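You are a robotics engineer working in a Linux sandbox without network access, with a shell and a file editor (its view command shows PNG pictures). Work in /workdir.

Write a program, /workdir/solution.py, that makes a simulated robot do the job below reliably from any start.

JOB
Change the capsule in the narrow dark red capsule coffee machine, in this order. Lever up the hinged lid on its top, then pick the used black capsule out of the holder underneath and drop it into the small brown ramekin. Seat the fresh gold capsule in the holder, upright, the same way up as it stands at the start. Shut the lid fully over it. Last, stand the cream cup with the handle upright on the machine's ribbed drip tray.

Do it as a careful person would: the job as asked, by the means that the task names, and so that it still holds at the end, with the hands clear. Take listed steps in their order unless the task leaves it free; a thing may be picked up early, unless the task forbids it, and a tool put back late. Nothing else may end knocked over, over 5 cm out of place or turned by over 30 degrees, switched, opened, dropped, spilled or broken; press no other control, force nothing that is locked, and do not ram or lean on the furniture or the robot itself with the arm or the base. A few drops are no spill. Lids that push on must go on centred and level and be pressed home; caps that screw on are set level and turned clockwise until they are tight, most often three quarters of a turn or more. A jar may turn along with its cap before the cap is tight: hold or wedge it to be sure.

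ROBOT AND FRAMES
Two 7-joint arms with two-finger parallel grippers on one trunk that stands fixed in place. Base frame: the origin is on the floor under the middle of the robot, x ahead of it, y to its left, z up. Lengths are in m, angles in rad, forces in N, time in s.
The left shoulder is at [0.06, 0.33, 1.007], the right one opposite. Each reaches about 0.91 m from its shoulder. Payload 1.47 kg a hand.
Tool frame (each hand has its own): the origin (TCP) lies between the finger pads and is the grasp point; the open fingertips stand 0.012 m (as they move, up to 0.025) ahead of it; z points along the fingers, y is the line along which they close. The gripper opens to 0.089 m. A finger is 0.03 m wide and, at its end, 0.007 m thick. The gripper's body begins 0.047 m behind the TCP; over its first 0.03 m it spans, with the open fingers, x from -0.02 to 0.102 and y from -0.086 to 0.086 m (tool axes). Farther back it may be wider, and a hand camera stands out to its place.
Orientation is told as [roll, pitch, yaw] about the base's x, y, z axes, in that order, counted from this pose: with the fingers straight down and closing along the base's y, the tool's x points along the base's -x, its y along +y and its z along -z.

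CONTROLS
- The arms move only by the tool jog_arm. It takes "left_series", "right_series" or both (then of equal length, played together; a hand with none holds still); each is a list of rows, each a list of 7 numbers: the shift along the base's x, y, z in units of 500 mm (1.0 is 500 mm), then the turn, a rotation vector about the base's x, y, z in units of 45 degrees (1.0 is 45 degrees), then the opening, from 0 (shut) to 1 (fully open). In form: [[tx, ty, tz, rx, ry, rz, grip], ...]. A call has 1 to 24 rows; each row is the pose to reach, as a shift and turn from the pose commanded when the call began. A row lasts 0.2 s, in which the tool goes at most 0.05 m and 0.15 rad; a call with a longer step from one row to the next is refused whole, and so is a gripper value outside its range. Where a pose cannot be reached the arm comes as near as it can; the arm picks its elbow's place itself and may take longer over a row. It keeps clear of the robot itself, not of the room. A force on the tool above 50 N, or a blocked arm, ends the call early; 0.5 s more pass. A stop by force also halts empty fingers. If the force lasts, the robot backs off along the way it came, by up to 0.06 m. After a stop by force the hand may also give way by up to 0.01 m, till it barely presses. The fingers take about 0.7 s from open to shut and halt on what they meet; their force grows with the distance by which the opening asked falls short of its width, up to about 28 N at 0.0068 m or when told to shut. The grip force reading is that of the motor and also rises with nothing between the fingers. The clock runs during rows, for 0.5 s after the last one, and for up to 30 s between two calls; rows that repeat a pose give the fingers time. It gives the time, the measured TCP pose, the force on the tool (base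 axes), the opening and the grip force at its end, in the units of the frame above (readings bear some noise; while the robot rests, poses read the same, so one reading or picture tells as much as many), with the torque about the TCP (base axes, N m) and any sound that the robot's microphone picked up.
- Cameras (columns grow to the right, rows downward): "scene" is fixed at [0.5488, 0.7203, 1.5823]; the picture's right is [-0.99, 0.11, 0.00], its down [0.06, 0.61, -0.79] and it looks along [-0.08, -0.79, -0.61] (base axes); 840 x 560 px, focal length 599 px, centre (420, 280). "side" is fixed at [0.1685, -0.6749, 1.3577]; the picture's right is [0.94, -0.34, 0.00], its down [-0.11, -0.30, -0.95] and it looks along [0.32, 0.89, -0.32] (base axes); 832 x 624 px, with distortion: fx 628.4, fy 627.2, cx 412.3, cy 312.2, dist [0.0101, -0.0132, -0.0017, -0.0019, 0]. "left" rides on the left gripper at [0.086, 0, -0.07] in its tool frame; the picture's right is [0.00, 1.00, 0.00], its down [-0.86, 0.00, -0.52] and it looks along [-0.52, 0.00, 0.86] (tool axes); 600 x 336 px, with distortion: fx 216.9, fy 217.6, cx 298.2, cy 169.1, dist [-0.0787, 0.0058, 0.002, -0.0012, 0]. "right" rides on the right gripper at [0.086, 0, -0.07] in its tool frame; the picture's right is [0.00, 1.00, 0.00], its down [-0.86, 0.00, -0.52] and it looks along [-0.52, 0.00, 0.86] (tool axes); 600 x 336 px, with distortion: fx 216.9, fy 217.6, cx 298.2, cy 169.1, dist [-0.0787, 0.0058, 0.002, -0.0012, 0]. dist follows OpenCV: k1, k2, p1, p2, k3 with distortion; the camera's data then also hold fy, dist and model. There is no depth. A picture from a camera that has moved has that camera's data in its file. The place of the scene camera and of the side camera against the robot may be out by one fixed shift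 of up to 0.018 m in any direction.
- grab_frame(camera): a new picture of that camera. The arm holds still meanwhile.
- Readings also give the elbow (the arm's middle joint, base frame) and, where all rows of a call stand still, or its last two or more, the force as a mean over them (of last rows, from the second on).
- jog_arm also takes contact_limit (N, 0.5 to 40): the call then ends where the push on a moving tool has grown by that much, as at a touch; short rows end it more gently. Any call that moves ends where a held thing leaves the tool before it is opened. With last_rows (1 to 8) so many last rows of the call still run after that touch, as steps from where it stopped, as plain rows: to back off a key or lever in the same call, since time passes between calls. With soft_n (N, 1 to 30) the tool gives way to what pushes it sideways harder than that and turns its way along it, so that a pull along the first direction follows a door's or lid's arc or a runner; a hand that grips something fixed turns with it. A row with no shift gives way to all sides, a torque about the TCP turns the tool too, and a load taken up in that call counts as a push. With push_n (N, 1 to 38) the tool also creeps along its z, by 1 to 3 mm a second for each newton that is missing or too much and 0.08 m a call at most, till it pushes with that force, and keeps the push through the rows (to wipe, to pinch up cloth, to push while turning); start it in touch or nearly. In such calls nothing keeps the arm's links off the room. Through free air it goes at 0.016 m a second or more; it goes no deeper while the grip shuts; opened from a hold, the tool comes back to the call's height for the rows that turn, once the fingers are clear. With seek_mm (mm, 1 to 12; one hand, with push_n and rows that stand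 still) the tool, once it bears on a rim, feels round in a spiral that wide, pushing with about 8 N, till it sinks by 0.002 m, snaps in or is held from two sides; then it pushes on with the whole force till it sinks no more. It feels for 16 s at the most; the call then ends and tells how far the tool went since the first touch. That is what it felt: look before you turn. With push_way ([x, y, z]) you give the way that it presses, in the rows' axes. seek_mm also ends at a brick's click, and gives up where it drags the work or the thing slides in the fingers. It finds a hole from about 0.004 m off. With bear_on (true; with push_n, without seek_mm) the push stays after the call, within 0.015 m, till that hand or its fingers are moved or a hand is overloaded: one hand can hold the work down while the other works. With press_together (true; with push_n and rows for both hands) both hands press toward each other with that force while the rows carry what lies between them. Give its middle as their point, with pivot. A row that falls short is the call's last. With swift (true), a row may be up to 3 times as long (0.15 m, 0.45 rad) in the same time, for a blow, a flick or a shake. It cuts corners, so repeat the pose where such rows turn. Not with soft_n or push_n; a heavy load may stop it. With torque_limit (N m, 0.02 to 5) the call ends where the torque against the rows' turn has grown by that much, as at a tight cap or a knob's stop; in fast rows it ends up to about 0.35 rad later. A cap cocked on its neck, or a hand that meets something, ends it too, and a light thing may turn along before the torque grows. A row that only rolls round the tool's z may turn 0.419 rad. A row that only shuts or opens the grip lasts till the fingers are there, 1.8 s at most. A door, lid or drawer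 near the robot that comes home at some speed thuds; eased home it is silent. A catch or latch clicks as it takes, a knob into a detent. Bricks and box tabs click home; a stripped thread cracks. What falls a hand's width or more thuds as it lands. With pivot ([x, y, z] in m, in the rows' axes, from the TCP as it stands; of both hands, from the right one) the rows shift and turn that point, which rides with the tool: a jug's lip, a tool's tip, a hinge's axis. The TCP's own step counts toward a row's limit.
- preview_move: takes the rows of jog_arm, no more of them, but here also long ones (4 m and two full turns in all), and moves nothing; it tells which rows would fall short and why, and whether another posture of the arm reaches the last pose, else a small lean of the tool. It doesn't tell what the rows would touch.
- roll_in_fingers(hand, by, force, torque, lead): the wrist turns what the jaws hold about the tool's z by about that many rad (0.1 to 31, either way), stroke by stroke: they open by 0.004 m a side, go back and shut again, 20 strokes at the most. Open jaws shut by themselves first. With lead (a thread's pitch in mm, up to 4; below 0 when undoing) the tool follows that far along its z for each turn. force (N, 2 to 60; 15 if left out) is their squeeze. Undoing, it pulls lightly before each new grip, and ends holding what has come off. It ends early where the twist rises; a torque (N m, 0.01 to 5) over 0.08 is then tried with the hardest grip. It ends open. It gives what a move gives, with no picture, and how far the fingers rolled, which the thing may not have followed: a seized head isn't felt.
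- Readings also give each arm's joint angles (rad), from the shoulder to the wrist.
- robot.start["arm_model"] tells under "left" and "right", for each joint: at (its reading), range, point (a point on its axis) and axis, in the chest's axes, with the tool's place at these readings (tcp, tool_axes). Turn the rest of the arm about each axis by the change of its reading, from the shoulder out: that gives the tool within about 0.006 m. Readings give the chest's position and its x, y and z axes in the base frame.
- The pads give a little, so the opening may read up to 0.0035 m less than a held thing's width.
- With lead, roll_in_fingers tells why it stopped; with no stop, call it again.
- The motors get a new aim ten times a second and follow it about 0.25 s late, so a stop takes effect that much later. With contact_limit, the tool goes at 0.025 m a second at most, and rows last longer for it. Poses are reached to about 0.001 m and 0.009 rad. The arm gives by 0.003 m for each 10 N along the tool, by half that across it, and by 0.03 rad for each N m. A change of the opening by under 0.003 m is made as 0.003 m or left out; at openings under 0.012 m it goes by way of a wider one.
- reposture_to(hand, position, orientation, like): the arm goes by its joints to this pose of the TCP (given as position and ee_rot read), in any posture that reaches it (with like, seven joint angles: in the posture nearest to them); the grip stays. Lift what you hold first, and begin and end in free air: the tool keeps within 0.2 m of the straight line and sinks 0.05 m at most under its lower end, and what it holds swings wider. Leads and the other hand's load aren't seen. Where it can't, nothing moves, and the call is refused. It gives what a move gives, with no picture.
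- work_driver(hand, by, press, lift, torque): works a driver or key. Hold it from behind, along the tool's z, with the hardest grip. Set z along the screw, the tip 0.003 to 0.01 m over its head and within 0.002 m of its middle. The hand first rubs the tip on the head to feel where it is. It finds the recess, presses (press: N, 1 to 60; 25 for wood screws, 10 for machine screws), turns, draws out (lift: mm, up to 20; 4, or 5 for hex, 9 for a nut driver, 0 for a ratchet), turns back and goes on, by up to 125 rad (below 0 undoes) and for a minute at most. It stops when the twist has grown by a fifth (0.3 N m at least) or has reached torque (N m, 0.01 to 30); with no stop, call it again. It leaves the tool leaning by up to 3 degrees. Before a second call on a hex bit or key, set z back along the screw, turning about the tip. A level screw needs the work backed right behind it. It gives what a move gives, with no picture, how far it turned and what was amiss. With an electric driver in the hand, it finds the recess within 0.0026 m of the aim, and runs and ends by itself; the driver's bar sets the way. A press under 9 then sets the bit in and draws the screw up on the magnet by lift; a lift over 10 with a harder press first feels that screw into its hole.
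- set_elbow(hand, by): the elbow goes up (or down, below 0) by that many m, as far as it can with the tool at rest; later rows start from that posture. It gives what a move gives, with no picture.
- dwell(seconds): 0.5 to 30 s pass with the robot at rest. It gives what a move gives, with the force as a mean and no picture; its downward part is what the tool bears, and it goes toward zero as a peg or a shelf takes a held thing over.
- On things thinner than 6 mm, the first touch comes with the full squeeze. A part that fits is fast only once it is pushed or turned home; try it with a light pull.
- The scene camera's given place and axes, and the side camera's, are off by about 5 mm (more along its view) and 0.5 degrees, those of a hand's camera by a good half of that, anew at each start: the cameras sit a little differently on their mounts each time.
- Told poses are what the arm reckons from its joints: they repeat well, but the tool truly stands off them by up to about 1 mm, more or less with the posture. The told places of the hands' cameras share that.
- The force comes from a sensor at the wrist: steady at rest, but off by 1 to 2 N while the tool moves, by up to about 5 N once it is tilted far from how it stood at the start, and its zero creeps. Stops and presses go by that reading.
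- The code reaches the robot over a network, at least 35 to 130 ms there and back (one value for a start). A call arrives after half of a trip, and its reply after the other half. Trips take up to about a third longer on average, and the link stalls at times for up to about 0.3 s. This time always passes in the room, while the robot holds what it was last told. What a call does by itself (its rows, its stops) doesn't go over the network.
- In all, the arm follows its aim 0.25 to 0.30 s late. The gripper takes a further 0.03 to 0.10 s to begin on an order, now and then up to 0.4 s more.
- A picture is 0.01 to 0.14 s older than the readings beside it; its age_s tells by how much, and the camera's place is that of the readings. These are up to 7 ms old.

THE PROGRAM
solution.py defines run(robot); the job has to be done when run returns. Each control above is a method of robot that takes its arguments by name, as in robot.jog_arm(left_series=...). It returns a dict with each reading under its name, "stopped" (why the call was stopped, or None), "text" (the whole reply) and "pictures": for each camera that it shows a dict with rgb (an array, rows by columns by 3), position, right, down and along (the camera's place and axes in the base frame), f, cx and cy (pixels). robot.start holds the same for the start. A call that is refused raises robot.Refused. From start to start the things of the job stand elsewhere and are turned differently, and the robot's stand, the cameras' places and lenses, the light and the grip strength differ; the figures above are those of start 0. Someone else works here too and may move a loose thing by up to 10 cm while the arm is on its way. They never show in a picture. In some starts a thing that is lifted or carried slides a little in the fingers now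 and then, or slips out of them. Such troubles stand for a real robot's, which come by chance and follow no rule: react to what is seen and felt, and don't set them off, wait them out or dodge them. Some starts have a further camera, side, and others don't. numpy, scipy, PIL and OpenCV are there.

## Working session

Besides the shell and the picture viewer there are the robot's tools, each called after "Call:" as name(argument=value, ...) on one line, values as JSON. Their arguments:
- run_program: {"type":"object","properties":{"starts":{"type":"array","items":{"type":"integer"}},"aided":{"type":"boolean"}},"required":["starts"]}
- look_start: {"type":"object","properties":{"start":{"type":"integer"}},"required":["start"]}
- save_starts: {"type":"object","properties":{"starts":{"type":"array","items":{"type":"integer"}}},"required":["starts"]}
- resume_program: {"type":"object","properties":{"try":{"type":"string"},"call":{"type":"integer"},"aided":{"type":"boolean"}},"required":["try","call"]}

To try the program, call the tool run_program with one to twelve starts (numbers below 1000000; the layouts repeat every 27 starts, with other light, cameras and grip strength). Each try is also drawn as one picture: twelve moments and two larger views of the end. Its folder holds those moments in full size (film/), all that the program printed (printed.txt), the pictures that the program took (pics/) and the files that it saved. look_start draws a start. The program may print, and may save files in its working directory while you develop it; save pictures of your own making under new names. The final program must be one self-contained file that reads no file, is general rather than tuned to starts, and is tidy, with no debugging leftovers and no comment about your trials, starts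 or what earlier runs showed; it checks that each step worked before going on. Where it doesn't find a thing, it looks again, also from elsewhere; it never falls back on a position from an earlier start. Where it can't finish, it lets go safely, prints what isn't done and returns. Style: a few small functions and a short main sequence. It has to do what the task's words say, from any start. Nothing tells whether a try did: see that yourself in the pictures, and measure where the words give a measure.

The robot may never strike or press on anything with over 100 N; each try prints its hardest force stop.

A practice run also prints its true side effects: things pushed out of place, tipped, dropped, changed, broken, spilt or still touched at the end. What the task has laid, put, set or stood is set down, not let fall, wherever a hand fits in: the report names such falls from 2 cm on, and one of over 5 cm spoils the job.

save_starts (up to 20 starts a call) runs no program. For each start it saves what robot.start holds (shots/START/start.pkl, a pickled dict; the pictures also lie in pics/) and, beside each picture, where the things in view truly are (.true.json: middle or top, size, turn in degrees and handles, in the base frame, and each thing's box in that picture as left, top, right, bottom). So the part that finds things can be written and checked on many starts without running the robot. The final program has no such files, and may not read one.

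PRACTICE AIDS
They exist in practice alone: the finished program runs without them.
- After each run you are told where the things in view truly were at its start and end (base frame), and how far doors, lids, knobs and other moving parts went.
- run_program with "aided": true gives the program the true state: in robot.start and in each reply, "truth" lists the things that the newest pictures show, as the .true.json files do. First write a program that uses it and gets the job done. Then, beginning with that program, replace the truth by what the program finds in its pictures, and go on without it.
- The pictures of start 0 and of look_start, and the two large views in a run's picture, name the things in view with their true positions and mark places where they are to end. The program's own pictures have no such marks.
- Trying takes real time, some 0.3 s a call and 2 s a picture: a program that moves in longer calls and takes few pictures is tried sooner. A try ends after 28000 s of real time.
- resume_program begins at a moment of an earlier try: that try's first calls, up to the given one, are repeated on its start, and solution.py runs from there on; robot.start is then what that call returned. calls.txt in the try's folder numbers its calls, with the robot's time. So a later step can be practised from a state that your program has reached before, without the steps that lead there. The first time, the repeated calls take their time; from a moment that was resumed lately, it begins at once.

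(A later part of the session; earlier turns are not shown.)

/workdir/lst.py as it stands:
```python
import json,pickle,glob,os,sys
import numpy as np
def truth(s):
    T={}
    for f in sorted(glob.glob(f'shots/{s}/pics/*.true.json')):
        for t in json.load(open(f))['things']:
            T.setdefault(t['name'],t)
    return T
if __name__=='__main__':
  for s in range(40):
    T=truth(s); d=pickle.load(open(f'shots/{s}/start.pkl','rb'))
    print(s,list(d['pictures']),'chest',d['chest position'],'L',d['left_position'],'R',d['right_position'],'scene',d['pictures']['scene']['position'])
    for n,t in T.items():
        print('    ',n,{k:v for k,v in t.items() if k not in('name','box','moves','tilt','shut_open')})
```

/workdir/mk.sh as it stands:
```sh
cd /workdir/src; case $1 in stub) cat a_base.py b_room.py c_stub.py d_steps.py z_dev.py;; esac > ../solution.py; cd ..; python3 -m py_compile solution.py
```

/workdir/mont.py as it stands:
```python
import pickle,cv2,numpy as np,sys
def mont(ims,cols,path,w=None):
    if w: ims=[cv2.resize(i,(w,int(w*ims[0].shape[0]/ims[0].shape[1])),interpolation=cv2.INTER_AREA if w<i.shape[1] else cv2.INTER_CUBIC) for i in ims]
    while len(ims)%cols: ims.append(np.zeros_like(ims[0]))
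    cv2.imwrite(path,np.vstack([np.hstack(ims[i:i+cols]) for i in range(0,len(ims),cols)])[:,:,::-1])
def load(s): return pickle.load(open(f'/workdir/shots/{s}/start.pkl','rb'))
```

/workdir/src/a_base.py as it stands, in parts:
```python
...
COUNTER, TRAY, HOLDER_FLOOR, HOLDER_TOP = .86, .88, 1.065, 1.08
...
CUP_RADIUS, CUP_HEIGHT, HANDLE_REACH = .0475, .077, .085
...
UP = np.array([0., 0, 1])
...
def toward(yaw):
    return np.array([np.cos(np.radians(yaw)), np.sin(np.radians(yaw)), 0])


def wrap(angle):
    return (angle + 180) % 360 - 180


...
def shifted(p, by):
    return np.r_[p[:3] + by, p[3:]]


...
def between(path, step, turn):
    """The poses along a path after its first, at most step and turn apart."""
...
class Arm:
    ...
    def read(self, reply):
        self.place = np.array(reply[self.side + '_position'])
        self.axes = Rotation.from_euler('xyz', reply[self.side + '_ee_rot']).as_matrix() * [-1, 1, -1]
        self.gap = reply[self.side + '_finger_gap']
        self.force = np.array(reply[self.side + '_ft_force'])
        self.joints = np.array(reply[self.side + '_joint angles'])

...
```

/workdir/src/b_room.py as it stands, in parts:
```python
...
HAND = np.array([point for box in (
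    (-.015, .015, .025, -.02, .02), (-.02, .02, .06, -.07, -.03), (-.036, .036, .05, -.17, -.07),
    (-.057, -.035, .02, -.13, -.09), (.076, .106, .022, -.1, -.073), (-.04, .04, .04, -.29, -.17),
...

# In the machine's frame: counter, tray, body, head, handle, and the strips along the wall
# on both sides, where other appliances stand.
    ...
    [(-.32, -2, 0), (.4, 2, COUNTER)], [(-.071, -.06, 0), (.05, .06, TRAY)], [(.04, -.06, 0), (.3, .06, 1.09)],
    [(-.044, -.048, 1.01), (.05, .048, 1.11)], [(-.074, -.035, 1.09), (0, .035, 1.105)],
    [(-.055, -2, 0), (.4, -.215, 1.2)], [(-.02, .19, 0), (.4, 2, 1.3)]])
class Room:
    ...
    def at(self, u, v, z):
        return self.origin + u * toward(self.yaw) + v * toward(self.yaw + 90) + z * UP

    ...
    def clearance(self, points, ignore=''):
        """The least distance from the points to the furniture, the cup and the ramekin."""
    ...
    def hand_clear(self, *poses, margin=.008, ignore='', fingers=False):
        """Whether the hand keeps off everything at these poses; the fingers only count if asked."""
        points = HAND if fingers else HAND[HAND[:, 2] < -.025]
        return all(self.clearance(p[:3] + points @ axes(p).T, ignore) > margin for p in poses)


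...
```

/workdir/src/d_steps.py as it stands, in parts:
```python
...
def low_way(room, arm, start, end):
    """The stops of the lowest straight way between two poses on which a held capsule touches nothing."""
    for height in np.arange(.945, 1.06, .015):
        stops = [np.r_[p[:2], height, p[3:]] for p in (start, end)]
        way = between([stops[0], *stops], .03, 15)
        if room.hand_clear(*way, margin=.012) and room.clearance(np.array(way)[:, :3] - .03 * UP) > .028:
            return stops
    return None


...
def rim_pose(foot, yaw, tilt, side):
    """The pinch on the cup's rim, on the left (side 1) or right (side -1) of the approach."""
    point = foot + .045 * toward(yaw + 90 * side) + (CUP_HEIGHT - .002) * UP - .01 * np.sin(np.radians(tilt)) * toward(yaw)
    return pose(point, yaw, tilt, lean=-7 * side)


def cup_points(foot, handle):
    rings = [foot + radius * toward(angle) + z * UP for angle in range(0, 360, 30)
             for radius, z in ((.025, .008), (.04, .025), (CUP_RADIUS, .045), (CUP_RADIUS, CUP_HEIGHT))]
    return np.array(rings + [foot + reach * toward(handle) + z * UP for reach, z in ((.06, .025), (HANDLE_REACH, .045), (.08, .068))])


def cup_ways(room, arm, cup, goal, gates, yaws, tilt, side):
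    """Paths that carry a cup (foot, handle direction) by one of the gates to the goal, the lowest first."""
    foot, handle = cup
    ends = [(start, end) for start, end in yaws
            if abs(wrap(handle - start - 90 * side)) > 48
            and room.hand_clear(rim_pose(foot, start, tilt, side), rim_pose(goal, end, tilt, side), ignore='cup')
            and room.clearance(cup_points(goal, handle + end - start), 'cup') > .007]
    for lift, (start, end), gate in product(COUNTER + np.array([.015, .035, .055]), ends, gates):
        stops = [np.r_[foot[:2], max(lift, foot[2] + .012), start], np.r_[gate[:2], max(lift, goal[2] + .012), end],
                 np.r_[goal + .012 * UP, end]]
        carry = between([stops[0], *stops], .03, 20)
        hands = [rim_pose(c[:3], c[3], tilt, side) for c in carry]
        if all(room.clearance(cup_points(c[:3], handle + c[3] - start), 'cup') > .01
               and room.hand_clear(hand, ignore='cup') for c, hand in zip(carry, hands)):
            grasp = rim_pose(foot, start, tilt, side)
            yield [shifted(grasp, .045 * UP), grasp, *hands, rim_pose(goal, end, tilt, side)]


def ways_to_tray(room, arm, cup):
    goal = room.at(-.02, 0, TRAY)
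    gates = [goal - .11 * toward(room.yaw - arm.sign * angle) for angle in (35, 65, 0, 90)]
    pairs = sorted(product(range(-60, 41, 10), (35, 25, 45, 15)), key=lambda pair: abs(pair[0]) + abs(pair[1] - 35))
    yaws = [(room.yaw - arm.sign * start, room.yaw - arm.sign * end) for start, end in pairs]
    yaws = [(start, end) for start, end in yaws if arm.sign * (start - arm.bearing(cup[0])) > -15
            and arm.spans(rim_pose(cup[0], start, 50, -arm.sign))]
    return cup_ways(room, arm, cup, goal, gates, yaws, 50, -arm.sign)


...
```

View /workdir/runs/008_start1/film.png

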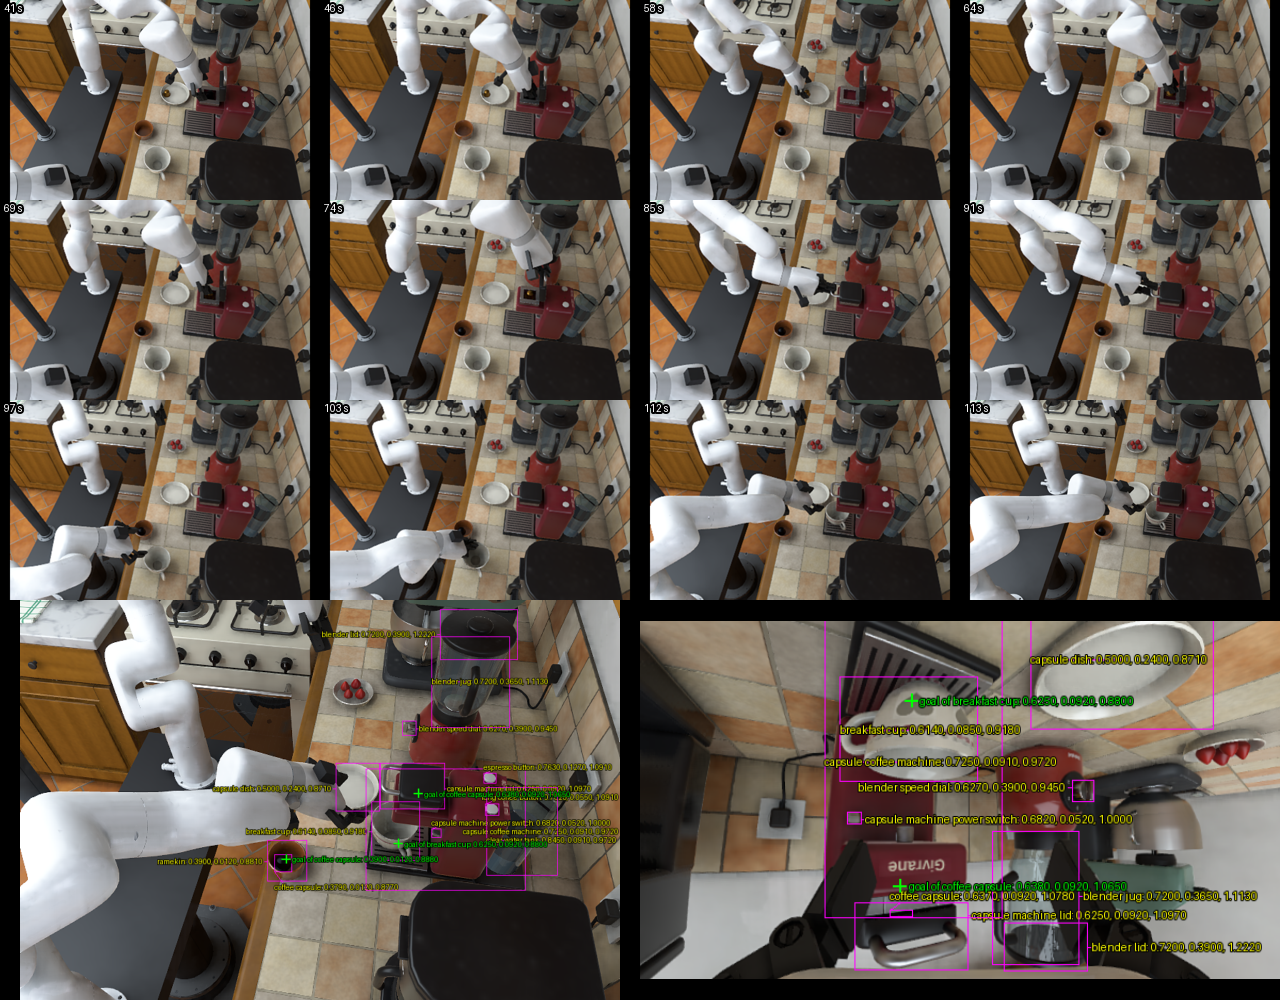

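```bash
cd /workdir && python3 - <<'EOF'
s=open('src/b_room.py').read()
s=s.replace("(-.02, .02, .06, -.07, -.03), (-.036, .036, .05, -.17, -.07)","(-.018, .018, .048, -.07, -.03), (-.033, .033, .045, -.17, -.08)")
s=s.replace("[(-.044, -.048, 1.01), (.05, .048, 1.11)], [(-.074","[(-.044, -.048, 1.025), (.05, .048, 1.11)], [(-.014, -.014, 1.01), (.014, .014, 1.03)],\n    [(-.074").replace("body, head, handle","body, head, spout, handle")
open('src/b_room.py','w').write(s)
s=open('src/d_steps.py').read()
s=s.replace("room.at(-.02, 0, TRAY)","room.at(-.023, 0, TRAY)").replace("(35, 25, 45, 15)), key=lambda pair: abs(pair[0]) + abs(pair[1] - 35))","(25, 35, 15, 45)), key=lambda pair: abs(pair[0]) + abs(pair[1] - 25))")
s=s.replace("np.arange(.945, 1.06, .015)","np.arange(.93, 1.06, .008)").replace("- .03 * UP) > .028","- .02 * UP) > .03")
open('src/d_steps.py','w').write(s)
EOF
sh mk.sh stub; python3 plan_test.py
```

```text
0 [40. 28. 15.] ('drop', (0.954), ([ 0.924, -4.76 , 20.   ])) 0.93 ('direct', (-20.0), (25.0), (0.032), ([-0.05,  0.04])) 0.0
1 [40. 28. 15.] ('drop', (0.954), ([ 0.924,  1.148, 20.   ])) 0.93 ('direct', (10.0), (15.0), (0.032), ([-0.04,  0.04])) 0.0
2 [40. 28. 15.] ('drop', (0.954), ([ 0.924, -0.302, 20.   ])) 0.93 ('direct', (-30.0), (25.0), (0.032), ([-0.05,  0.04])) 0.0
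3 [40. 28. 15.] ('drop', (0.954), ([ 0.924,  3.461, 20.   ])) 0.93 ('direct', (-20.0), (25.0), (0.055), ([-0.05,  0.04])) 0.3
4 [40. 28. 15.] ('drop', (0.954), ([ 0.924, -5.72 , 20.   ])) 0.93 None 0.5
5 [40. 28. 15.] ('drop', (0.954), ([ 0.924, -1.41 , 20.   ])) 0.93 ('direct', (0.0), (25.0), (0.032), ([-0.05,  0.04])) 0.0
6 [40. 28. 15.] ('drop', (0.954), ([ 0.924,  1.088, 20.   ])) 0.93 ('direct', (-60.0), (25.0), (0.032), ([-0.05,  0.04])) 0.1
7 [40. 28. 15.] ('drop', (0.954), ([  0.925, -18.674,  30.   ])) 0.93 ('direct', (-40.0), (25.0), (0.035), ([-0.05,  0.04])) 0.3
8 [40. 28. 15.] ('drop', (0.954), ([ 0.924, -2.463, 20.   ])) 0.93 ('direct', (-10.0), (25.0), (0.055), ([-0.05,  0.04])) 1.0
9 [40. 28. 15.] ('drop', (0.954), ([ 0.924,  3.965, 20.   ])) 0.93 ('direct', (-20.0), (25.0), (0.032), ([-0.05,  0.04])) 0.0
10 [40. 28. 15.] ('drop', (0.954), ([ 0.924,  5.404, 20.   ])) 0.93 ('direct', (-20.0), (25.0), (0.055), ([-0.05,  0.04])) 0.7
11 [40. 28. 15.] ('drop', (0.954), ([ 0.924,  7.181, 20.   ])) 0.93 ('stage', (-54.0), (-117.0), (0.015), ([-0.19, -0.38])) 0.1
12 [40. 28. 15.] ('drop', (0.954), ([ 0.924,  4.309, 20.   ])) 0.93 ('direct', (0.0), (25.0), (0.032), ([-0.05,  0.04])) 0.1
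13 [40. 28. 15.] ('drop', (0.954), ([ 0.924,  5.207, 20.   ])) 0.93 ('direct', (-20.0), (25.0), (0.035), ([-0.05,  0.04])) 0.2
14 [40. 28. 15.] ('drop', (0.954), ([ 0.924, -1.119, 20.   ])) 0.93 ('direct', (0.0), (25.0), (0.032), ([-0.05,  0.04])) 0.0
15 [40. 28. 15.] ('drop', (0.954), ([ 0.924, -5.976, 20.   ])) 0.93 ('direct', (-60.0), (25.0), (0.032), ([-0.05,  0.04])) 0.0
16 [-55.  55. -90.] ('drop', (0.954), ([  0.924, -45.197,  20.   ])) 0.93 ('stage', (-101.0), (-208.0), (0.055), ([-0.16,  0.04])) 0.1
17 [40. 28. 15.] ('drop', (0.954), ([ 0.924, -0.32 , 20.   ])) 0.93 ('direct', (0.0), (25.0), (0.032), ([-0.05,  0.04])) 0.0
18 [40. 28. 15.] ('drop', (0.954), ([ 0.924,  7.437, 20.   ])) 0.93 ('direct', (-30.0), (25.0), (0.055), ([-0.05,  0.04])) 0.8
19 [40. 28. 15.] ('drop', (0.954), ([ 0.924,  1.233, 20.   ])) 0.93 ('stage', (-152.0), (-34.0), (0.015), ([-0.16, -0.36])) 0.1
20 [40. 28. 15.] ('drop', (0.954), ([ 0.924, -6.947, 20.   ])) 0.93 ('direct', (0.0), (15.0), (0.055), ([-0.04,  0.04])) 0.2
21 [40. 28. 15.] ('drop', (0.954), ([ 0.924, -3.69 , 20.   ])) 0.93 ('direct', (0.0), (25.0), (0.032), ([-0.05,  0.04])) 0.0
22 [40. 28. 15.] ('drop', (0.954), ([ 0.924, -6.682, 20.   ])) 0.93 ('stage', (-74.0), (-120.0), (0.015), ([-0.18, -0.42])) 0.1
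23 [40. 28. 15.] ('drop', (0.93), ([  0.925, -13.124,  30.   ])) 0.93 ('direct', (0.0), (25.0), (0.032), ([-0.05,  0.04])) 0.1
24 [40. 28. 15.] ('drop', (0.954), ([ 0.924, -2.559, 20.   ])) 0.93 ('direct', (0.0), (25.0), (0.055), ([-0.05,  0.04])) 1.3
25 [40. 28. 15.] ('drop', (0.954), ([ 0.924, -1.608, 20.   ])) 0.946 ('direct', (0.0), (25.0), (0.032), ([-0.05,  0.04])) 0.1
26 [40. 28. 15.] ('drop', (0.954), ([ 0.924, -7.179, 20.   ])) 0.93 ('direct', (0.0), (25.0), (0.055), ([-0.05,  0.04])) 0.4
```

```bash
cd /workdir && python3 - <<'EOF'
s=open('src/d_steps.py').read()
a=s.index("def cup_ways"); b=s.index("def ways_to_tray")
s=s[:a]+'''def cup_routes(room, foot, goal, gates):
    """Routes for the cup's foot, by one of the gates and if need be round the ramekin, the lowest first."""
    detours = [[]] + [[room.ramekin + .115 * toward(angle)] for angle in range(0, 360, 45)]
    for lift, detour, gate in product(COUNTER + np.array([.015, .035, .055]), detours, gates):
        stops = [np.r_[stop[:2], max(lift, stop[2] + .012)] for stop in (foot, *detour, gate)] + [goal + .012 * UP]
        route = np.array(between([stops[0], *stops], .025, 1))
        local = room.local(route)
        if local[1:, 0].min() > min(-.255, local[0, 0]) - .001 and all(room.clearance(cup_points(point), 'cup') > .01 for point in route[3:]):
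            yield route


def cup_ways(room, cup, goal, gates, yaws, tilt, side):
    """Paths for the hand that carry a cup (foot, handle direction) to the goal."""
    foot, handle = cup
    ends = [(start, end) for start, end in yaws
            if abs(wrap(handle - start - 90 * side)) > 48
            and room.hand_clear(rim_pose(foot, start, tilt, side), rim_pose(goal, end, tilt, side), ignore='cup')
            and room.clearance(handle_points(goal, handle + end - start), 'cup') > .007]
    for route in cup_routes(room, foot, goal, gates) if ends else ():
        for start, end in ends:
            turning = np.linspace(start, end, max(2, len(route) - 4))
            yaws = np.r_[turning, [end] * 4][:len(route)]
            hands = [rim_pose(point, yaw, tilt, side) for point, yaw in zip(route, yaws)]
            if room.hand_clear(*hands, ignore='cup') and all(
                    room.clearance(handle_points(point, handle + yaw - start), 'cup') > .007
                    for point, yaw in zip(route[3:], yaws[3:])):
                grasp = rim_pose(foot, start, tilt, side)
                yield [shifted(grasp, .045 * UP), grasp, *hands, rim_pose(goal, end, tilt, side)]


'''+s[b:]
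a=s.index("def cup_points"); b=s.index("def cup_routes")
s=s[:a]+'''def cup_points(foot):
    return np.array([foot + radius * toward(angle) + z * UP for angle in range(0, 360, 30)
                     for radius, z in ((.025, .008), (.04, .025), (CUP_RADIUS, .045), (CUP_RADIUS, CUP_HEIGHT))])


def handle_points(foot, handle):
    return np.array([foot + reach * toward(handle) + z * UP for reach, z in ((.06, .025), (HANDLE_REACH, .045), (.08, .068))])


'''+s[b:]
s=s.replace("cup_ways(room, arm, ","cup_ways(room, ")
open('src/d_steps.py','w').write(s)
EOF
sh mk.sh stub; python3 plan_test.py | cut -d')' -f4- | paste - - 
```

```text
 0.93 ('direct', (-20.0), (25.0), (0.032), ([-0.05,  0.04])) 0.0	 0.93 ('direct', (10.0), (15.0), (0.032), ([-0.04,  0.04])) 0.0
 0.93 ('direct', (-30.0), (25.0), (0.032), ([-0.05,  0.04])) 0.0	 0.93 ('direct', (-20.0), (25.0), (0.032), ([-0.05,  0.04])) 0.1
 0.93 ('direct', (0.0), (25.0), (0.032), ([-0.05,  0.04])) 0.1	 0.93 ('direct', (0.0), (25.0), (0.032), ([-0.05,  0.04])) 0.0
 0.93 ('direct', (-50.0), (25.0), (0.032), ([-0.05,  0.04])) 0.0	 0.93 ('direct', (-40.0), (25.0), (0.032), ([-0.05,  0.04])) 0.2
 0.93 ('direct', (-10.0), (25.0), (0.032), ([-0.05,  0.04])) 0.1	 0.93 ('direct', (-20.0), (25.0), (0.032), ([-0.05,  0.04])) 0.0
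 0.93 ('direct', (-20.0), (25.0), (0.032), ([-0.05,  0.04])) 0.1	 0.93 ('stage', (-54.0), (-117.0), (0.015), ([-0.19, -0.38])) 0.1
 0.93 ('direct', (0.0), (25.0), (0.032), ([-0.05,  0.04])) 0.0	 0.93 ('direct', (-10.0), (25.0), (0.055), ([-0.05,  0.04])) 0.2
 0.93 ('direct', (0.0), (25.0), (0.032), ([-0.05,  0.04])) 0.0	 0.93 ('direct', (-60.0), (25.0), (0.032), ([-0.05,  0.04])) 0.0
 0.93 ('stage', (-99.0), (-251.0), (0.035), ([-0.17, -0.04])) 0.2	 0.93 ('direct', (0.0), (25.0), (0.032), ([-0.05,  0.04])) 0.0
 0.93 ('direct', (-30.0), (25.0), (0.055), ([-0.05,  0.04])) 0.3	 0.93 ('stage', (-152.0), (-34.0), (0.015), ([-0.16, -0.36])) 0.0
 0.93 ('direct', (0.0), (15.0), (0.055), ([-0.04,  0.04])) 0.1	 0.93 ('direct', (0.0), (25.0), (0.032), ([-0.05,  0.04])) 0.0
 0.93 ('direct', (-10.0), (15.0), (0.032), ([-0.04,  0.04])) 0.0	 0.93 ('direct', (0.0), (25.0), (0.032), ([-0.05,  0.04])) 0.0
 0.93 ('direct', (0.0), (25.0), (0.055), ([-0.05,  0.04])) 0.2	 0.946 ('direct', (0.0), (25.0), (0.032), ([-0.05,  0.04])) 0.0
 0.93 ('direct', (0.0), (25.0), (0.055), ([-0.05,  0.04])) 0.1	
```

Call:
run_program(starts=[16,7,4,13,19,22,3,25,15], aided=true)

```text
start 16: the program ran to its end; ended at 193 s after 134 calls; force stops 0; side effects: none; picture: runs/013_start16/film.png
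truly, at the start (base frame, m): capsule machine lid middle [0.61, -0.412, 1.097], turned to -0.0 degrees (shut 0.0, open 80.0); ramekin middle [0.395, -0.421, 0.881], turned -108.0 degrees; coffee capsule middle [0.598, -0.194, 0.877], turned 135.0 degrees; capsule holder top [0.619, -0.421, 1.065], turned -135.0 degrees; breakfast cup middle [0.165, -0.546, 0.898], turned -58.0 degrees; capsule machine drip tray top [0.61, -0.412, 0.88], turned -135.0 degrees
truly, at the end (base frame, m): capsule machine lid middle [0.611, -0.413, 1.097], turned to -0.0 degrees (shut 0.0, open 80.0); coffee capsule middle [0.386, -0.415, 0.877], turned 142.0 degrees; ramekin middle [0.395, -0.421, 0.881], turned -108.0 degrees; coffee capsule middle [0.62, -0.422, 1.078], turned 136.0 degrees; capsule holder top [0.62, -0.421, 1.065], turned -135.0 degrees; breakfast cup middle [0.595, -0.415, 0.918], turned -138.0 degrees; capsule machine drip tray top [0.61, -0.412, 0.88], turned -135.0 degrees
truly, parts that move: capsule machine lid turns from 0 (shut) to 80 (open) degrees: -0 at the start, -0 to 80 on the way, -0 at the end; long coffee button slides from 0 (shut) to 3 (open) mm: -0 at the start, -0 to -0 on the way, -0 at the end; espresso button slides from 0 (shut) to 3 (open) mm: -0 at the start, -0 to -0 on the way, -0 at the end; blender speed dial turns from 0 (shut) to 120 (open) degrees: 0 at the start, 0 to 0 on the way, 0 at the end; blender drive turns from 0 (shut) to 180 (open) degrees: 0 at the start, 0 to 0 on the way, 0 at the end; candle drawer slides from 0 (shut) to 328 (open) mm: 0 at the start, 0 to 0 on the way, 0 at the end; napkin drawer slides from 0 (shut) to 328 (open) mm: 0 at the start, 0 to 0 on the way, 0 at the end; coffee machine lid turns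 from 0 (shut) to 100 (open) degrees: -0 at the start, -0 to -0 on the way, -0 at the end
93 serve_cup the cup has moved
calls 134 previews 14 real 488

start 7: the program ran to its end; ended at 158 s after 106 calls; force stops 1, the hardest at 50 N; side effects: none; picture: runs/013_start7/film.png
truly, at the start (base frame, m): capsule machine lid middle [0.673, 0.04, 1.097], turned to -0.0 degrees (shut 0.0, open 80.0); ramekin middle [0.57, -0.25, 0.881], turned -176.0 degrees; coffee capsule middle [0.51, 0.185, 0.877], turned 180.0 degrees; capsule holder top [0.685, 0.04, 1.065], turned -90.0 degrees; breakfast cup middle [0.443, -0.372, 0.898], turned 107.0 degrees; capsule machine drip tray top [0.672, 0.04, 0.88], turned -90.0 degrees
truly, at the end (base frame, m): capsule machine lid middle [0.673, 0.041, 1.097], turned to -0.0 degrees (shut 0.0, open 80.0); coffee capsule middle [0.576, -0.251, 0.877], turned 163.0 degrees; ramekin middle [0.57, -0.25, 0.881], turned -176.0 degrees; coffee capsule middle [0.69, 0.043, 1.078], turned 178.0 degrees; capsule holder top [0.686, 0.041, 1.065], turned -90.0 degrees; breakfast cup middle [0.643, 0.044, 0.918], turned 171.0 degrees; capsule machine drip tray top [0.673, 0.041, 0.88], turned -90.0 degrees; blender lid middle [0.77, 0.34, 1.222], turned -90.0 degrees
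truly, parts that move: capsule machine lid turns from 0 (shut) to 80 (open) degrees: -0 at the start, -0 to 80 on the way, -0 at the end; capsule machine power switch turns from 0 (shut) to 50 (open) degrees: 0 at the start, 0 to 0.3 on the way, 0.2 at the end; long coffee button slides from 0 (shut) to 3 (open) mm: -0 at the start, -0 to -0 on the way, -0 at the end; espresso button slides from 0 (shut) to 3 (open) mm: -0 at the start, -0 to -0 on the way, -0 at the end; blender speed dial turns from 0 (shut) to 120 (open) degrees: 0 at the start, 0 to 0 on the way, 0 at the end; candle drawer slides from 0 (shut) to 328 (open) mm: 0 at the start, 0 to 0 on the way, 0 at the end; coffee machine switch turns from -7 (shut) to 7 (open) degrees: -7 at the start, -7 to -7 on the way, -7 at the end; coffee machine lid turns from 0 (shut) to 100 (open) degrees: -0 at the start, -0 to -0 on the way, -0 at the end
calls 106 previews 9 real 351

start 4: the program ran to its end; ended at 156 s after 104 calls; force stops 0; side effects: none; picture: runs/013_start4/film.png
truly, at the start (base frame, m): capsule machine lid middle [0.623, 0.14, 1.097], turned to -0.0 degrees (shut 0.0, open 80.0); ramekin middle [0.416, 0.074, 0.881], turned 60.0 degrees; coffee capsule middle [0.46, 0.285, 0.877], turned 180.0 degrees; capsule holder top [0.635, 0.14, 1.065], turned -90.0 degrees; breakfast cup middle [0.531, -0.336, 0.898], turned -78.0 degrees; capsule machine drip tray top [0.622, 0.14, 0.88], turned -90.0 degrees
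truly, at the end (base frame, m): capsule machine lid middle [0.624, 0.142, 1.097], turned to -0.0 degrees (shut 0.0, open 80.0); coffee capsule middle [0.419, 0.068, 0.877], turned -158.0 degrees; ramekin middle [0.416, 0.074, 0.881], turned 60.0 degrees; coffee capsule middle [0.635, 0.141, 1.078], turned 177.0 degrees; capsule holder top [0.636, 0.142, 1.065], turned -91.0 degrees; breakfast cup middle [0.633, 0.135, 0.918], turned -47.0 degrees; capsule machine drip tray top [0.623, 0.142, 0.88], turned -91.0 degrees; capsule dish middle [0.5, 0.29, 0.871], turned 180.0 degrees; blender lid middle [0.72, 0.44, 1.222], turned -90.0 degrees; coffee machine lid middle [0.738, -0.18, 1.166], turned to -0.0 degrees (shut 0.0, open 100.0); blender jug middle [0.72, 0.415, 1.113], turned -90.0 degrees
truly, parts that move: capsule machine lid turns from 0 (shut) to 80 (open) degrees: -0 at the start, -0 to 80 on the way, -0 at the end; coffee machine lid turns from 0 (shut) to 100 (open) degrees: -0 at the start, -0 to -0 on the way, -0 at the end; capsule machine power switch turns from 0 (shut) to 50 (open) degrees: 0 at the start, 0 to 0.1 on the way, 0.1 at the end; long coffee button slides from 0 (shut) to 3 (open) mm: -0 at the start, -0 to -0 on the way, -0 at the end; espresso button slides from 0 (shut) to 3 (open) mm: -0 at the start, -0 to -0 on the way, -0 at the end; blender speed dial turns from 0 (shut) to 120 (open) degrees: 0 at the start, 0 to 0 on the way, 0 at the end; blender drive turns from 0 (shut) to 180 (open) degrees: 0 at the start, 0 to 0 on the way, 0 at the end; candle drawer slides from 0 (shut) to 328 (open) mm: 0 at the start, 0 to 0 on the way, 0 at the end
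calls 104 previews 9 real 356

start 13: the program ran to its end; ended at 151 s after 105 calls; force stops 1, the hardest at 50 N; side effects: none; picture: runs/013_start13/film.png
truly, at the start (base frame, m): capsule machine lid middle [0.673, 0.14, 1.097], turned to -0.0 degrees (shut 0.0, open 80.0); ramekin middle [0.503, -0.039, 0.881], turned 91.0 degrees; coffee capsule middle [0.51, 0.285, 0.877], turned 180.0 degrees; capsule holder top [0.685, 0.14, 1.065], turned -90.0 degrees; breakfast cup middle [0.491, -0.323, 0.898], turned 15.0 degrees; capsule machine drip tray top [0.672, 0.14, 0.88], turned -90.0 degrees
truly, at the end (base frame, m): capsule machine lid middle [0.675, 0.14, 1.097], turned to -0.0 degrees (shut 0.0, open 80.0); coffee capsule middle [0.497, -0.039, 0.877], turned -179.0 degrees; ramekin middle [0.503, -0.039, 0.881], turned 91.0 degrees; coffee capsule middle [0.687, 0.14, 1.078], turned 176.0 degrees; capsule holder top [0.687, 0.14, 1.065], turned -90.0 degrees; breakfast cup middle [0.679, 0.155, 0.918], turned 50.0 degrees; capsule machine drip tray top [0.674, 0.14, 0.88], turned -90.0 degrees; capsule dish middle [0.55, 0.29, 0.871], turned 180.0 degrees
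truly, parts that move: capsule machine lid turns from 0 (shut) to 80 (open) degrees: -0 at the start, -0 to 80 on the way, -0 at the end; capsule machine power switch turns from 0 (shut) to 50 (open) degrees: 0 at the start, 0 to 0.1 on the way, 0.1 at the end; espresso button slides from 0 (shut) to 3 (open) mm: -0 at the start, -0 to -0 on the way, -0 at the end; long coffee button slides from 0 (shut) to 3 (open) mm: -0 at the start, -0 to -0 on the way, -0 at the end; blender speed dial turns from 0 (shut) to 120 (open) degrees: 0 at the start, 0 to 0 on the way, 0 at the end; blender drive turns from 0 (shut) to 180 (open) degrees: 0 at the start, 0 to 0 on the way, 0 at the end; candle drawer slides from 0 (shut) to 328 (open) mm: 0 at the start, 0 to 0 on the way, 0 at the end; coffee machine switch turns from -7 (shut) to 7 (open) degrees: -7 at the start, -7 to -7 on the way, -7 at the end
calls 105 previews 9 real 343

start 19: the program ran to its end; ended at 184 s after 120 calls; force stops 0; side effects: none; picture: runs/013_start19/film.png
truly, at the start (base frame, m): capsule machine lid middle [0.673, 0.09, 1.097], turned to -0.0 degrees (shut 0.0, open 80.0); ramekin middle [0.487, -0.079, 0.881], turned -141.0 degrees; coffee capsule middle [0.51, 0.235, 0.877], turned 180.0 degrees; capsule holder top [0.685, 0.09, 1.065], turned -90.0 degrees; breakfast cup middle [0.487, -0.342, 0.898], turned 32.0 degrees; capsule machine drip tray top [0.672, 0.09, 0.88], turned -90.0 degrees
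truly, at the end (base frame, m): capsule machine lid middle [0.673, 0.091, 1.097], turned to -0.0 degrees (shut 0.0, open 80.0); coffee capsule middle [0.481, -0.08, 0.877], turned -180.0 degrees; ramekin middle [0.487, -0.079, 0.881], turned -141.0 degrees; coffee capsule middle [0.687, 0.092, 1.078], turned -179.0 degrees; capsule holder top [0.685, 0.091, 1.065], turned -90.0 degrees; breakfast cup middle [0.645, 0.092, 0.918], turned 177.0 degrees; capsule machine drip tray top [0.672, 0.091, 0.88], turned -90.0 degrees; capsule dish middle [0.55, 0.24, 0.871], turned 180.0 degrees
truly, parts that move: capsule machine lid turns from 0 (shut) to 80 (open) degrees: -0 at the start, -0 to 80 on the way, -0 at the end; capsule machine power switch turns from 0 (shut) to 50 (open) degrees: 0 at the start, 0 to 0.1 on the way, 0.1 at the end; espresso button slides from 0 (shut) to 3 (open) mm: -0 at the start, -0 to -0 on the way, -0 at the end; long coffee button slides from 0 (shut) to 3 (open) mm: -0 at the start, -0 to -0 on the way, -0 at the end; blender speed dial turns from 0 (shut) to 120 (open) degrees: 0 at the start, 0 to 0 on the way, 0 at the end; blender drive turns from 0 (shut) to 180 (open) degrees: 0 at the start, 0 to 0 on the way, 0 at the end; candle drawer slides from 0 (shut) to 328 (open) mm: 0 at the start, 0 to 0 on the way, 0 at the end; coffee machine switch turns from -7 (shut) to 7 (open) degrees: -7 at the start, -7 to -7 on the way, -7 at the end
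calls 120 previews 11 real 420

start 22: the program ran to its end; ended at 156 s after 105 calls; force stops 0; side effects: none; picture: runs/013_start22/film.png
truly, at the start (base frame, m): capsule machine lid middle [0.723, 0.04, 1.097], turned to -0.0 degrees (shut 0.0, open 80.0); ramekin middle [0.482, -0.204, 0.881], turned -46.0 degrees; coffee capsule middle [0.56, 0.185, 0.877], turned 180.0 degrees; capsule holder top [0.735, 0.04, 1.065], turned -90.0 degrees; breakfast cup middle [0.489, -0.4, 0.898], turned -74.0 degrees; capsule machine drip tray top [0.722, 0.04, 0.88], turned -90.0 degrees
truly, at the end (base frame, m): capsule machine lid middle [0.724, 0.042, 1.097], turned to -0.0 degrees (shut 0.0, open 80.0); coffee capsule middle [0.483, -0.204, 0.877], turned 174.0 degrees; ramekin middle [0.482, -0.204, 0.881], turned -46.0 degrees; coffee capsule middle [0.734, 0.041, 1.078], turned 177.0 degrees; capsule holder top [0.736, 0.041, 1.065], turned -90.0 degrees; breakfast cup middle [0.721, 0.031, 0.918], turned -53.0 degrees; capsule machine drip tray top [0.723, 0.042, 0.88], turned -90.0 degrees
truly, parts that move: capsule machine lid turns from 0 (shut) to 80 (open) degrees: -0 at the start, -0 to 80 on the way, -0 at the end; long coffee button slides from 0 (shut) to 3 (open) mm: -0 at the start, -0 to -0 on the way, -0 at the end; espresso button slides from 0 (shut) to 3 (open) mm: -0 at the start, -0 to -0 on the way, -0 at the end; blender speed dial turns from 0 (shut) to 120 (open) degrees: 0 at the start, 0 to 0 on the way, 0 at the end; blender drive turns from 0 (shut) to 180 (open) degrees: 0 at the start, 0 to 0 on the way, 0 at the end; candle drawer slides from 0 (shut) to 328 (open) mm: 0 at the start,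 0 to 0 on the way, 0 at the end; coffee machine switch turns from -7 (shut) to 7 (open) degrees: -7 at the start, -7 to -7 on the way, -7 at the end; coffee machine lid turns from 0 (shut) to 100 (open) degrees: -0 at the start, -0 to -0 on the way, -0 at the end
calls 105 previews 9 real 340

start 3: the program ran to its end; ended at 146 s after 101 calls; force stops 0; side effects: none; picture: runs/013_start3/film.png
truly, at the start (base frame, m): capsule machine lid middle [0.673, 0.04, 1.097], turned to -0.0 degrees (shut 0.0, open 80.0); ramekin middle [0.586, -0.136, 0.881], turned 162.0 degrees; coffee capsule middle [0.51, 0.185, 0.877], turned 180.0 degrees; capsule holder top [0.685, 0.04, 1.065], turned -90.0 degrees; breakfast cup middle [0.496, -0.268, 0.898], turned 6.0 degrees; capsule machine drip tray top [0.672, 0.04, 0.88], turned -90.0 degrees
truly, at the end (base frame, m): capsule machine lid middle [0.673, 0.042, 1.097], turned to -0.0 degrees (shut 0.0, open 80.0); coffee capsule middle [0.585, -0.137, 0.877], turned 175.0 degrees; ramekin middle [0.586, -0.136, 0.881], turned 162.0 degrees; coffee capsule middle [0.686, 0.042, 1.078], turned 178.0 degrees; capsule holder top [0.685, 0.042, 1.065], turned -90.0 degrees; breakfast cup middle [0.675, 0.054, 0.918], turned 48.0 degrees; capsule machine drip tray top [0.672, 0.042, 0.88], turned -90.0 degrees; blender lid middle [0.77, 0.34, 1.222], turned -90.0 degrees
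truly, parts that move: capsule machine lid turns from 0 (shut) to 80 (open) degrees: -0 at the start, -0 to 80 on the way, -0 at the end; capsule machine power switch turns from 0 (shut) to 50 (open) degrees: 0 at the start, 0 to 0.1 on the way, 0.1 at the end; espresso button slides from 0 (shut) to 3 (open) mm: -0 at the start, -0 to -0 on the way, -0 at the end; long coffee button slides from 0 (shut) to 3 (open) mm: -0 at the start, -0 to -0 on the way, -0 at the end; blender speed dial turns from 0 (shut) to 120 (open) degrees: 0 at the start, 0 to 0 on the way, 0 at the end; candle drawer slides from 0 (shut) to 328 (open) mm: 0 at the start, 0 to 0 on the way, 0 at the end; coffee machine switch turns from -7 (shut) to 7 (open) degrees: -7 at the start, -7 to -7 on the way, -7 at the end; coffee machine lid turns from 0 (shut) to 100 (open) degrees: -0 at the start, -0 to -0 on the way, -0 at the end
calls 101 previews 9 real 325

start 25: the program ran to its end; ended at 142 s after 103 calls; force stops 0; side effects: none; picture: runs/013_start25/film.png
truly, at the start (base frame, m): capsule machine lid middle [0.723, 0.04, 1.097], turned to -0.0 degrees (shut 0.0, open 80.0); ramekin middle [0.58, 0.01, 0.881], turned -38.0 degrees; coffee capsule middle [0.56, 0.185, 0.877], turned 180.0 degrees; capsule holder top [0.735, 0.04, 1.065], turned -90.0 degrees; breakfast cup middle [0.561, -0.264, 0.898], turned -98.0 degrees; capsule machine drip tray top [0.722, 0.04, 0.88], turned -90.0 degrees
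truly, at the end (base frame, m): capsule machine lid middle [0.723, 0.041, 1.097], turned to -0.0 degrees (shut 0.0, open 80.0); coffee capsule middle [0.576, 0.012, 0.877], turned -174.0 degrees; ramekin middle [0.58, 0.01, 0.881], turned -38.0 degrees; coffee capsule middle [0.736, 0.039, 1.078], turned 176.0 degrees; capsule holder top [0.736, 0.041, 1.065], turned -90.0 degrees; breakfast cup middle [0.719, 0.03, 0.918], turned -69.0 degrees; capsule machine drip tray top [0.723, 0.041, 0.88], turned -90.0 degrees
truly, parts that move: capsule machine lid turns from 0 (shut) to 80 (open) degrees: -0 at the start, -0 to 80 on the way, -0 at the end; long coffee button slides from 0 (shut) to 3 (open) mm: -0 at the start, -0 to -0 on the way, -0 at the end; espresso button slides from 0 (shut) to 3 (open) mm: -0 at the start, -0 to -0 on the way, -0 at the end; blender speed dial turns from 0 (shut) to 120 (open) degrees: 0 at the start, 0 to 0 on the way, 0 at the end; coffee machine lid turns from 0 (shut) to 100 (open) degrees: -0 at the start, -0 to -0 on the way, -0 at the end; candle drawer slides from 0 (shut) to 328 (open) mm: 0 at the start, 0 to 0 on the way, 0 at the end; coffee machine switch turns from -7 (shut) to 7 (open) degrees: -7 at the start, -7 to -7 on the way, -7 at the end; capsule machine power switch turns from 0 (shut) to 50 (open) degrees: 0.1 at the start, 0.1 to 0.1 on the way, 0.1 at the end
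calls 103 previews 9 real 316

start 15: the program ran to its end; ended at 141 s after 100 calls; force stops 0; side effects: none; picture: runs/013_start15/film.png
truly, at the start (base frame, m): capsule machine lid middle [0.623, 0.09, 1.097], turned to -0.0 degrees (shut 0.0, open 80.0); ramekin middle [0.392, 0.089, 0.881], turned 52.0 degrees; coffee capsule middle [0.46, 0.235, 0.877], turned 180.0 degrees; capsule holder top [0.635, 0.09, 1.065], turned -90.0 degrees; breakfast cup middle [0.477, -0.261, 0.898], turned 83.0 degrees; capsule machine drip tray top [0.622, 0.09, 0.88], turned -90.0 degrees
truly, at the end (base frame, m): capsule machine lid middle [0.624, 0.091, 1.097], turned to -0.0 degrees (shut 0.0, open 80.0); coffee capsule middle [0.384, 0.088, 0.877], turned 172.0 degrees; ramekin middle [0.392, 0.089, 0.881], turned 52.0 degrees; coffee capsule middle [0.636, 0.091, 1.078], turned -176.0 degrees; capsule holder top [0.636, 0.091, 1.065], turned -90.0 degrees; breakfast cup middle [0.596, 0.096, 0.918], turned 168.0 degrees; capsule machine drip tray top [0.623, 0.091, 0.88], turned -90.0 degrees; blender lid middle [0.72, 0.39, 1.222], turned -90.0 degrees; coffee machine lid middle [0.738, -0.23, 1.166], turned to -0.0 degrees (shut 0.0, open 100.0); capsule dish middle [0.5, 0.24, 0.871], turned 180.0 degrees; blender jug middle [0.72, 0.365, 1.113], turned -90.0 degrees; blender speed dial middle [0.627, 0.39, 0.945], turned to 0.0 degrees (shut 0.0, open 120.0)
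truly, parts that move: capsule machine lid turns from 0 (shut) to 80 (open) degrees: -0 at the start, -0 to 79.9 on the way, -0 at the end; blender speed dial turns from 0 (shut) to 120 (open) degrees: 0 at the start, 0 to 0 on the way, 0 at the end; coffee machine lid turns from 0 (shut) to 100 (open) degrees: -0 at the start, -0 to -0 on the way, -0 at the end; capsule machine power switch turns from 0 (shut) to 50 (open) degrees: 0 at the start, 0 to 0.1 on the way, 0.1 at the end; espresso button slides from 0 (shut) to 3 (open) mm: -0 at the start, -0 to -0 on the way, -0 at the end; long coffee button slides from 0 (shut) to 3 (open) mm: -0 at the start, -0 to -0 on the way, -0 at the end; blender drive turns from 0 (shut) to 180 (open) degrees: 0 at the start, 0 to 0 on the way, 0 at the end; candle drawer slides from 0 (shut) to 328 (open) mm: 0 at the start, 0 to 0 on the way, 0 at the end
calls 100 previews 9 real 313
```

```bash
cd /workdir
for s in 7 13; do grep -B4 -A3 "STOP" runs/013_start$s/log.txt | grep -v "touch<" | grep -B4 -A3 "STOP" | cut -c1-260; echo; done; grep -h -B3 -A1 "^93 " runs/013_start16/log.txt | cut -c1-220; grep -h "rep \|set " runs/013*/log.txt | cut -c1-170 | head -12; for s in 16 7 4 13 19 22 3 25 15; do grep release_catch runs/013_start$s/log.txt | tail -2 | head -1 | cut -c1-150; done
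```

```text
14 19.9 jog r hold_down<open_lid [ 0.6201 -0.009   0.9086] F [-10.2 -10.   28.4] o 0 g 0.0 q [ 2.7 -0.7 -2.1  1.9 -0.9  0.5 -2.5]   
15 24.5 jog l pinch_bar<open_lid [0.4575 0.1487 1.1455] F [-0.1 -0.5  0.3] o 32 g 0.0321 q [ 0.3 -0.7  0.2  2.6 -0.3  0.3 -1.5]   
16 27.5 jog l pinch_bar<open_lid [0.5715 0.0604 1.0962] F [-0.1 -0.5  0.1] o 31 g 0.0321 q [-0.4  0.4  1.1  2.4  0.2 -1.2 -2. ]   
17 29.7 jog l pinch_bar<open_lid [0.6033 0.0451 1.0976] F [ 0.  -0.4  0.3] o 31 g 0.0321 q [-0.4  0.5  1.   2.3  0.2 -1.2 -2.1]   
18 30.8 jog l fingers<pinch_bar [0.6038 0.045  1.0969] F [ 0.  -0.8  0. ] o 3 g 0.01 q [-0.3  0.5  1.   2.3  0.2 -1.2 -2.1] STOP 1 (left hand): the force on the tool passed its limit at 50 N (the readings are from after the stop)  ne lid0.0 holder[0.686,0.04,1
19 31.6 jog l release_catch<open_lid [0.6048 0.0444 1.0975] F [ 2.7 -3.4 -1.4] o 4 g 0.01 q [-0.4  0.5  1.   2.3  0.2 -1.1 -2.1]   
20 32.4 jog l release_catch<open_lid [0.6052 0.0452 1.0982] F [  2.3  -1.4 -15.1] o 4 g 0.01 q [-0.4  0.5  1.1  2.3  0.2 -1.1 -2.1]   ne lid0.1 holder[0.686,0.041,1.065]//-90.0
21 33.3 jog l release_catch<open_lid [0.607  0.0451 1.1004] F [  4.1   0.1 -26.3] o 9 g 0.01 q [-0.4  0.5  1.1  2.3  0.2 -1.1 -2.1]   holder[0.687,0.04,1.067]//-90.0

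71 105.1 jog l shut_lid [0.6057 0.1462 1.1016] F [ 2.3 -1.   7. ] o 0 g 0.01 q [ 1.8 -1.1 -1.4  2.3 -3.   0.6  0.3]   ne lid2.2
72 105.9 jog l shut_lid [0.6057 0.146  1.101 ] F [ 1.8 -0.8 12.3] o 0 g 0.01 q [ 1.8 -1.2 -1.4  2.4 -3.   0.6  0.3]   ne lid2.0
73 106.7 jog l shut_lid [0.6058 0.1463 1.1003] F [ 2.4 -1.7 17.2] o 0 g 0.01 q [ 1.9 -1.4 -1.4  2.4 -3.1  0.7  0.1]   ne lid1.9
74 107.5 jog l shut_lid [0.606  0.1461 1.0994] F [ 2.6 -2.4 23.6] o 0 g 0.01 q [ 1.9 -1.6 -1.4  2.4 -3.1  0.7 -0.1]   ne lid1.6
75 108.4 jog l shut_lid [0.6067 0.1452 1.0966] F [ 2.5 -2.4  1.9] o 0 g 0.01 q [ 1.9 -1.6 -1.4  2.4 -3.1  0.7 -0.2] STOP 1 (left hand): the force on the tool passed its limit at 50 N (the readings are from after the stop) ['heard: click'] ne lid-0.0 gold[0.687
76 109.4 jog l shut_lid [0.6063 0.1454 1.0972] F [ 6.2 -5.5  3.2] o 0 g 0.01 q [ 1.9 -1.6 -1.4  2.4 -2.9  0.7 -0.2]   
77 110.8 jog l fingers<release_bar [0.6063 0.1453 1.0972] F [ 0.  -0.2 -0.3] o 0 g 0.032 q [ 1.9 -1.6 -1.4  2.4 -2.9  0.7 -0.2]   
78 112.2 jog l release_bar<shut_lid [0.5405 0.1765 1.0934] F [ 0.1  0.1 -0.2] o 0 g 0.032 q [ 1.6 -1.6 -1.3  2.6 -2.9  0.7 -0.2]   

90 pic right find_cup<view_cup 
91 preview serve_cup []
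92 138.5 jog r carry_cup<serve_cup [ 0.1999 -0.5361  0.9801] F [-0.4 -0.3  0.5] o 1 g 0.0323 q [ 0.3 -1.2 -0.8  2.5 -0.7  1.8 -1.5]   st cup[0.164,-0.552,0.898]/0/-58.0
93 pic right find_cup<carry_cup st cup[0.163,-0.58,0.898]/0/-59.0
94 139.6 jog r fingers<let_go [ 0.1994 -0.5364  0.9802] F [-0.4 -0.4  0.1] o 1 g 0.0355 q [ 0.3 -1.2 -0.8  2.5 -0.7  1.8 -1.5]   st cup[0.161,-0.642,0.898]/0/-62.0
83 122.3 rep l unwind<withdraw [0.3297 0.2796 1.25  ] F [0.1 0.3 0.1] o 0 g 0.032 q [ 0.7 -0.5 -0.3  1.6 -0.1  2.  -2.5]   
104 150.5 rep r unwind<withdraw [ 0.3299 -0.28    1.2496] F [0.3 0.2 0. ] o 0 g 0.0257 q [ 0.4 -0.5 -0.1  1.6 -0.1  2.  -2.6]   
31 53.8 rep r unwind<withdraw [ 0.3299 -0.2797  1.2504] F [0.  0.  0.1] o 4 g 0.0 q [ 0.4 -0.5 -0.1  1.6 -0.1  2.  -2.6]   
119 184.2 rep r unwind<withdraw [ 0.3295 -0.28    1.2502] F [0.1 0.  0.1] o 1 g 0.0257 q [ 0.4 -0.5 -0.1  1.6 -0.1  2.  -2.6]   
31 55.3 rep r unwind<withdraw [ 0.3301 -0.2798  1.25  ] F [-0.5  0.2  0. ] o 0 g 0.0 q [ 0.4 -0.5 -0.1  1.6 -0.1  2.  -2.6]   
31 50.8 rep r unwind<withdraw [ 0.3304 -0.2795  1.2498] F [ 0.2  0.2 -0.3] o 0 g 0.0 q [ 0.4 -0.5 -0.1  1.6 -0.1  2.  -2.6]   
30 50.6 rep r unwind<withdraw [ 0.3304 -0.2801  1.2503] F [-0.2  0.   0. ] o 1 g 0.0 q [ 0.4 -0.5 -0.1  1.6 -0.1  2.  -2.6]   
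83 130.2 rep l unwind<withdraw [0.3301 0.2792 1.2492] F [0.2 0.2 0.2] o 0 g 0.032 q [ 0.7 -0.5 -0.3  1.6 -0.1  2.  -2.5]   
32 53.9 rep r unwind<withdraw [ 0.3302 -0.2799  1.2503] F [ 0.1 -0.4 -0.1] o 1 g 0.0 q [ 0.4 -0.5 -0.1  1.6 -0.1  2.  -2.6]   
21 37.1 jog r release_catch<open_lid [ 0.5577 -0.367   1.0982] F [  0.7  -0.1 -18.3] o 32 g 0.0099 q [ 0.4 -0.4 -0.3  2.6 -2.5  0.8  1. ]   ne lid0.1
22 34.1 jog l release_catch<open_lid [0.6085 0.0453 1.1027] F [  5.    0.1 -29.7] o 11 g 0.01 q [-0.4  0.5  1.1  2.3  0.2 -1.1 -2.1]   holder[0.689,0.
21 33.8 jog l release_catch<open_lid [0.5549 0.1464 1.0977] F [  2.2   2.1 -27.9] o 30 g 0.01 q [ 0.2  0.1  0.1  2.6 -0.2 -1.2 -1.5]   
21 33.8 jog l release_catch<open_lid [0.6051 0.1459 1.0984] F [  2.    1.5 -26.5] o 31 g 0.01 q [ 0.   0.2  0.2  2.5 -0.2 -1.1 -1.5]   ne lid0.2
21 34.8 jog l release_catch<open_lid [0.6033 0.0947 1.0983] F [  1.2  -0.7 -15. ] o 29 g 0.01 q [ 0.1  0.2  0.3  2.4 -0.  -1.1 -1.6]   
21 35.0 jog l release_catch<open_lid [0.6545 0.0463 1.0978] F [  0.7   1.4 -25.8] o 29 g 0.01 q [-0.2  0.5  0.9  2.2  0.1 -1.  -2. ]   holder[0.736,0.
20 33.0 jog l release_catch<open_lid [0.6041 0.0454 1.0982] F [  3.3  -0.6 -23.4] o 29 g 0.01 q [-0.4  0.5  1.   2.3  0.2 -1.1 -2.1]   ne lid0.2 holde
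21 32.6 jog l release_catch<open_lid [0.6545 0.0462 1.0992] F [  1.2   1.3 -27.4] o 30 g 0.0099 q [-0.4  0.6  1.   2.2  0.1 -1.  -2.2]   ne lid0.2
20 31.1 jog l release_catch<open_lid [0.5551 0.0961 1.0981] F [  3.6  -0.3 -24. ] o 30 g 0.0099 q [-0.3  0.2  0.8  2.6  0.  -1.2 -1.7]   ne lid0.1 hol
```

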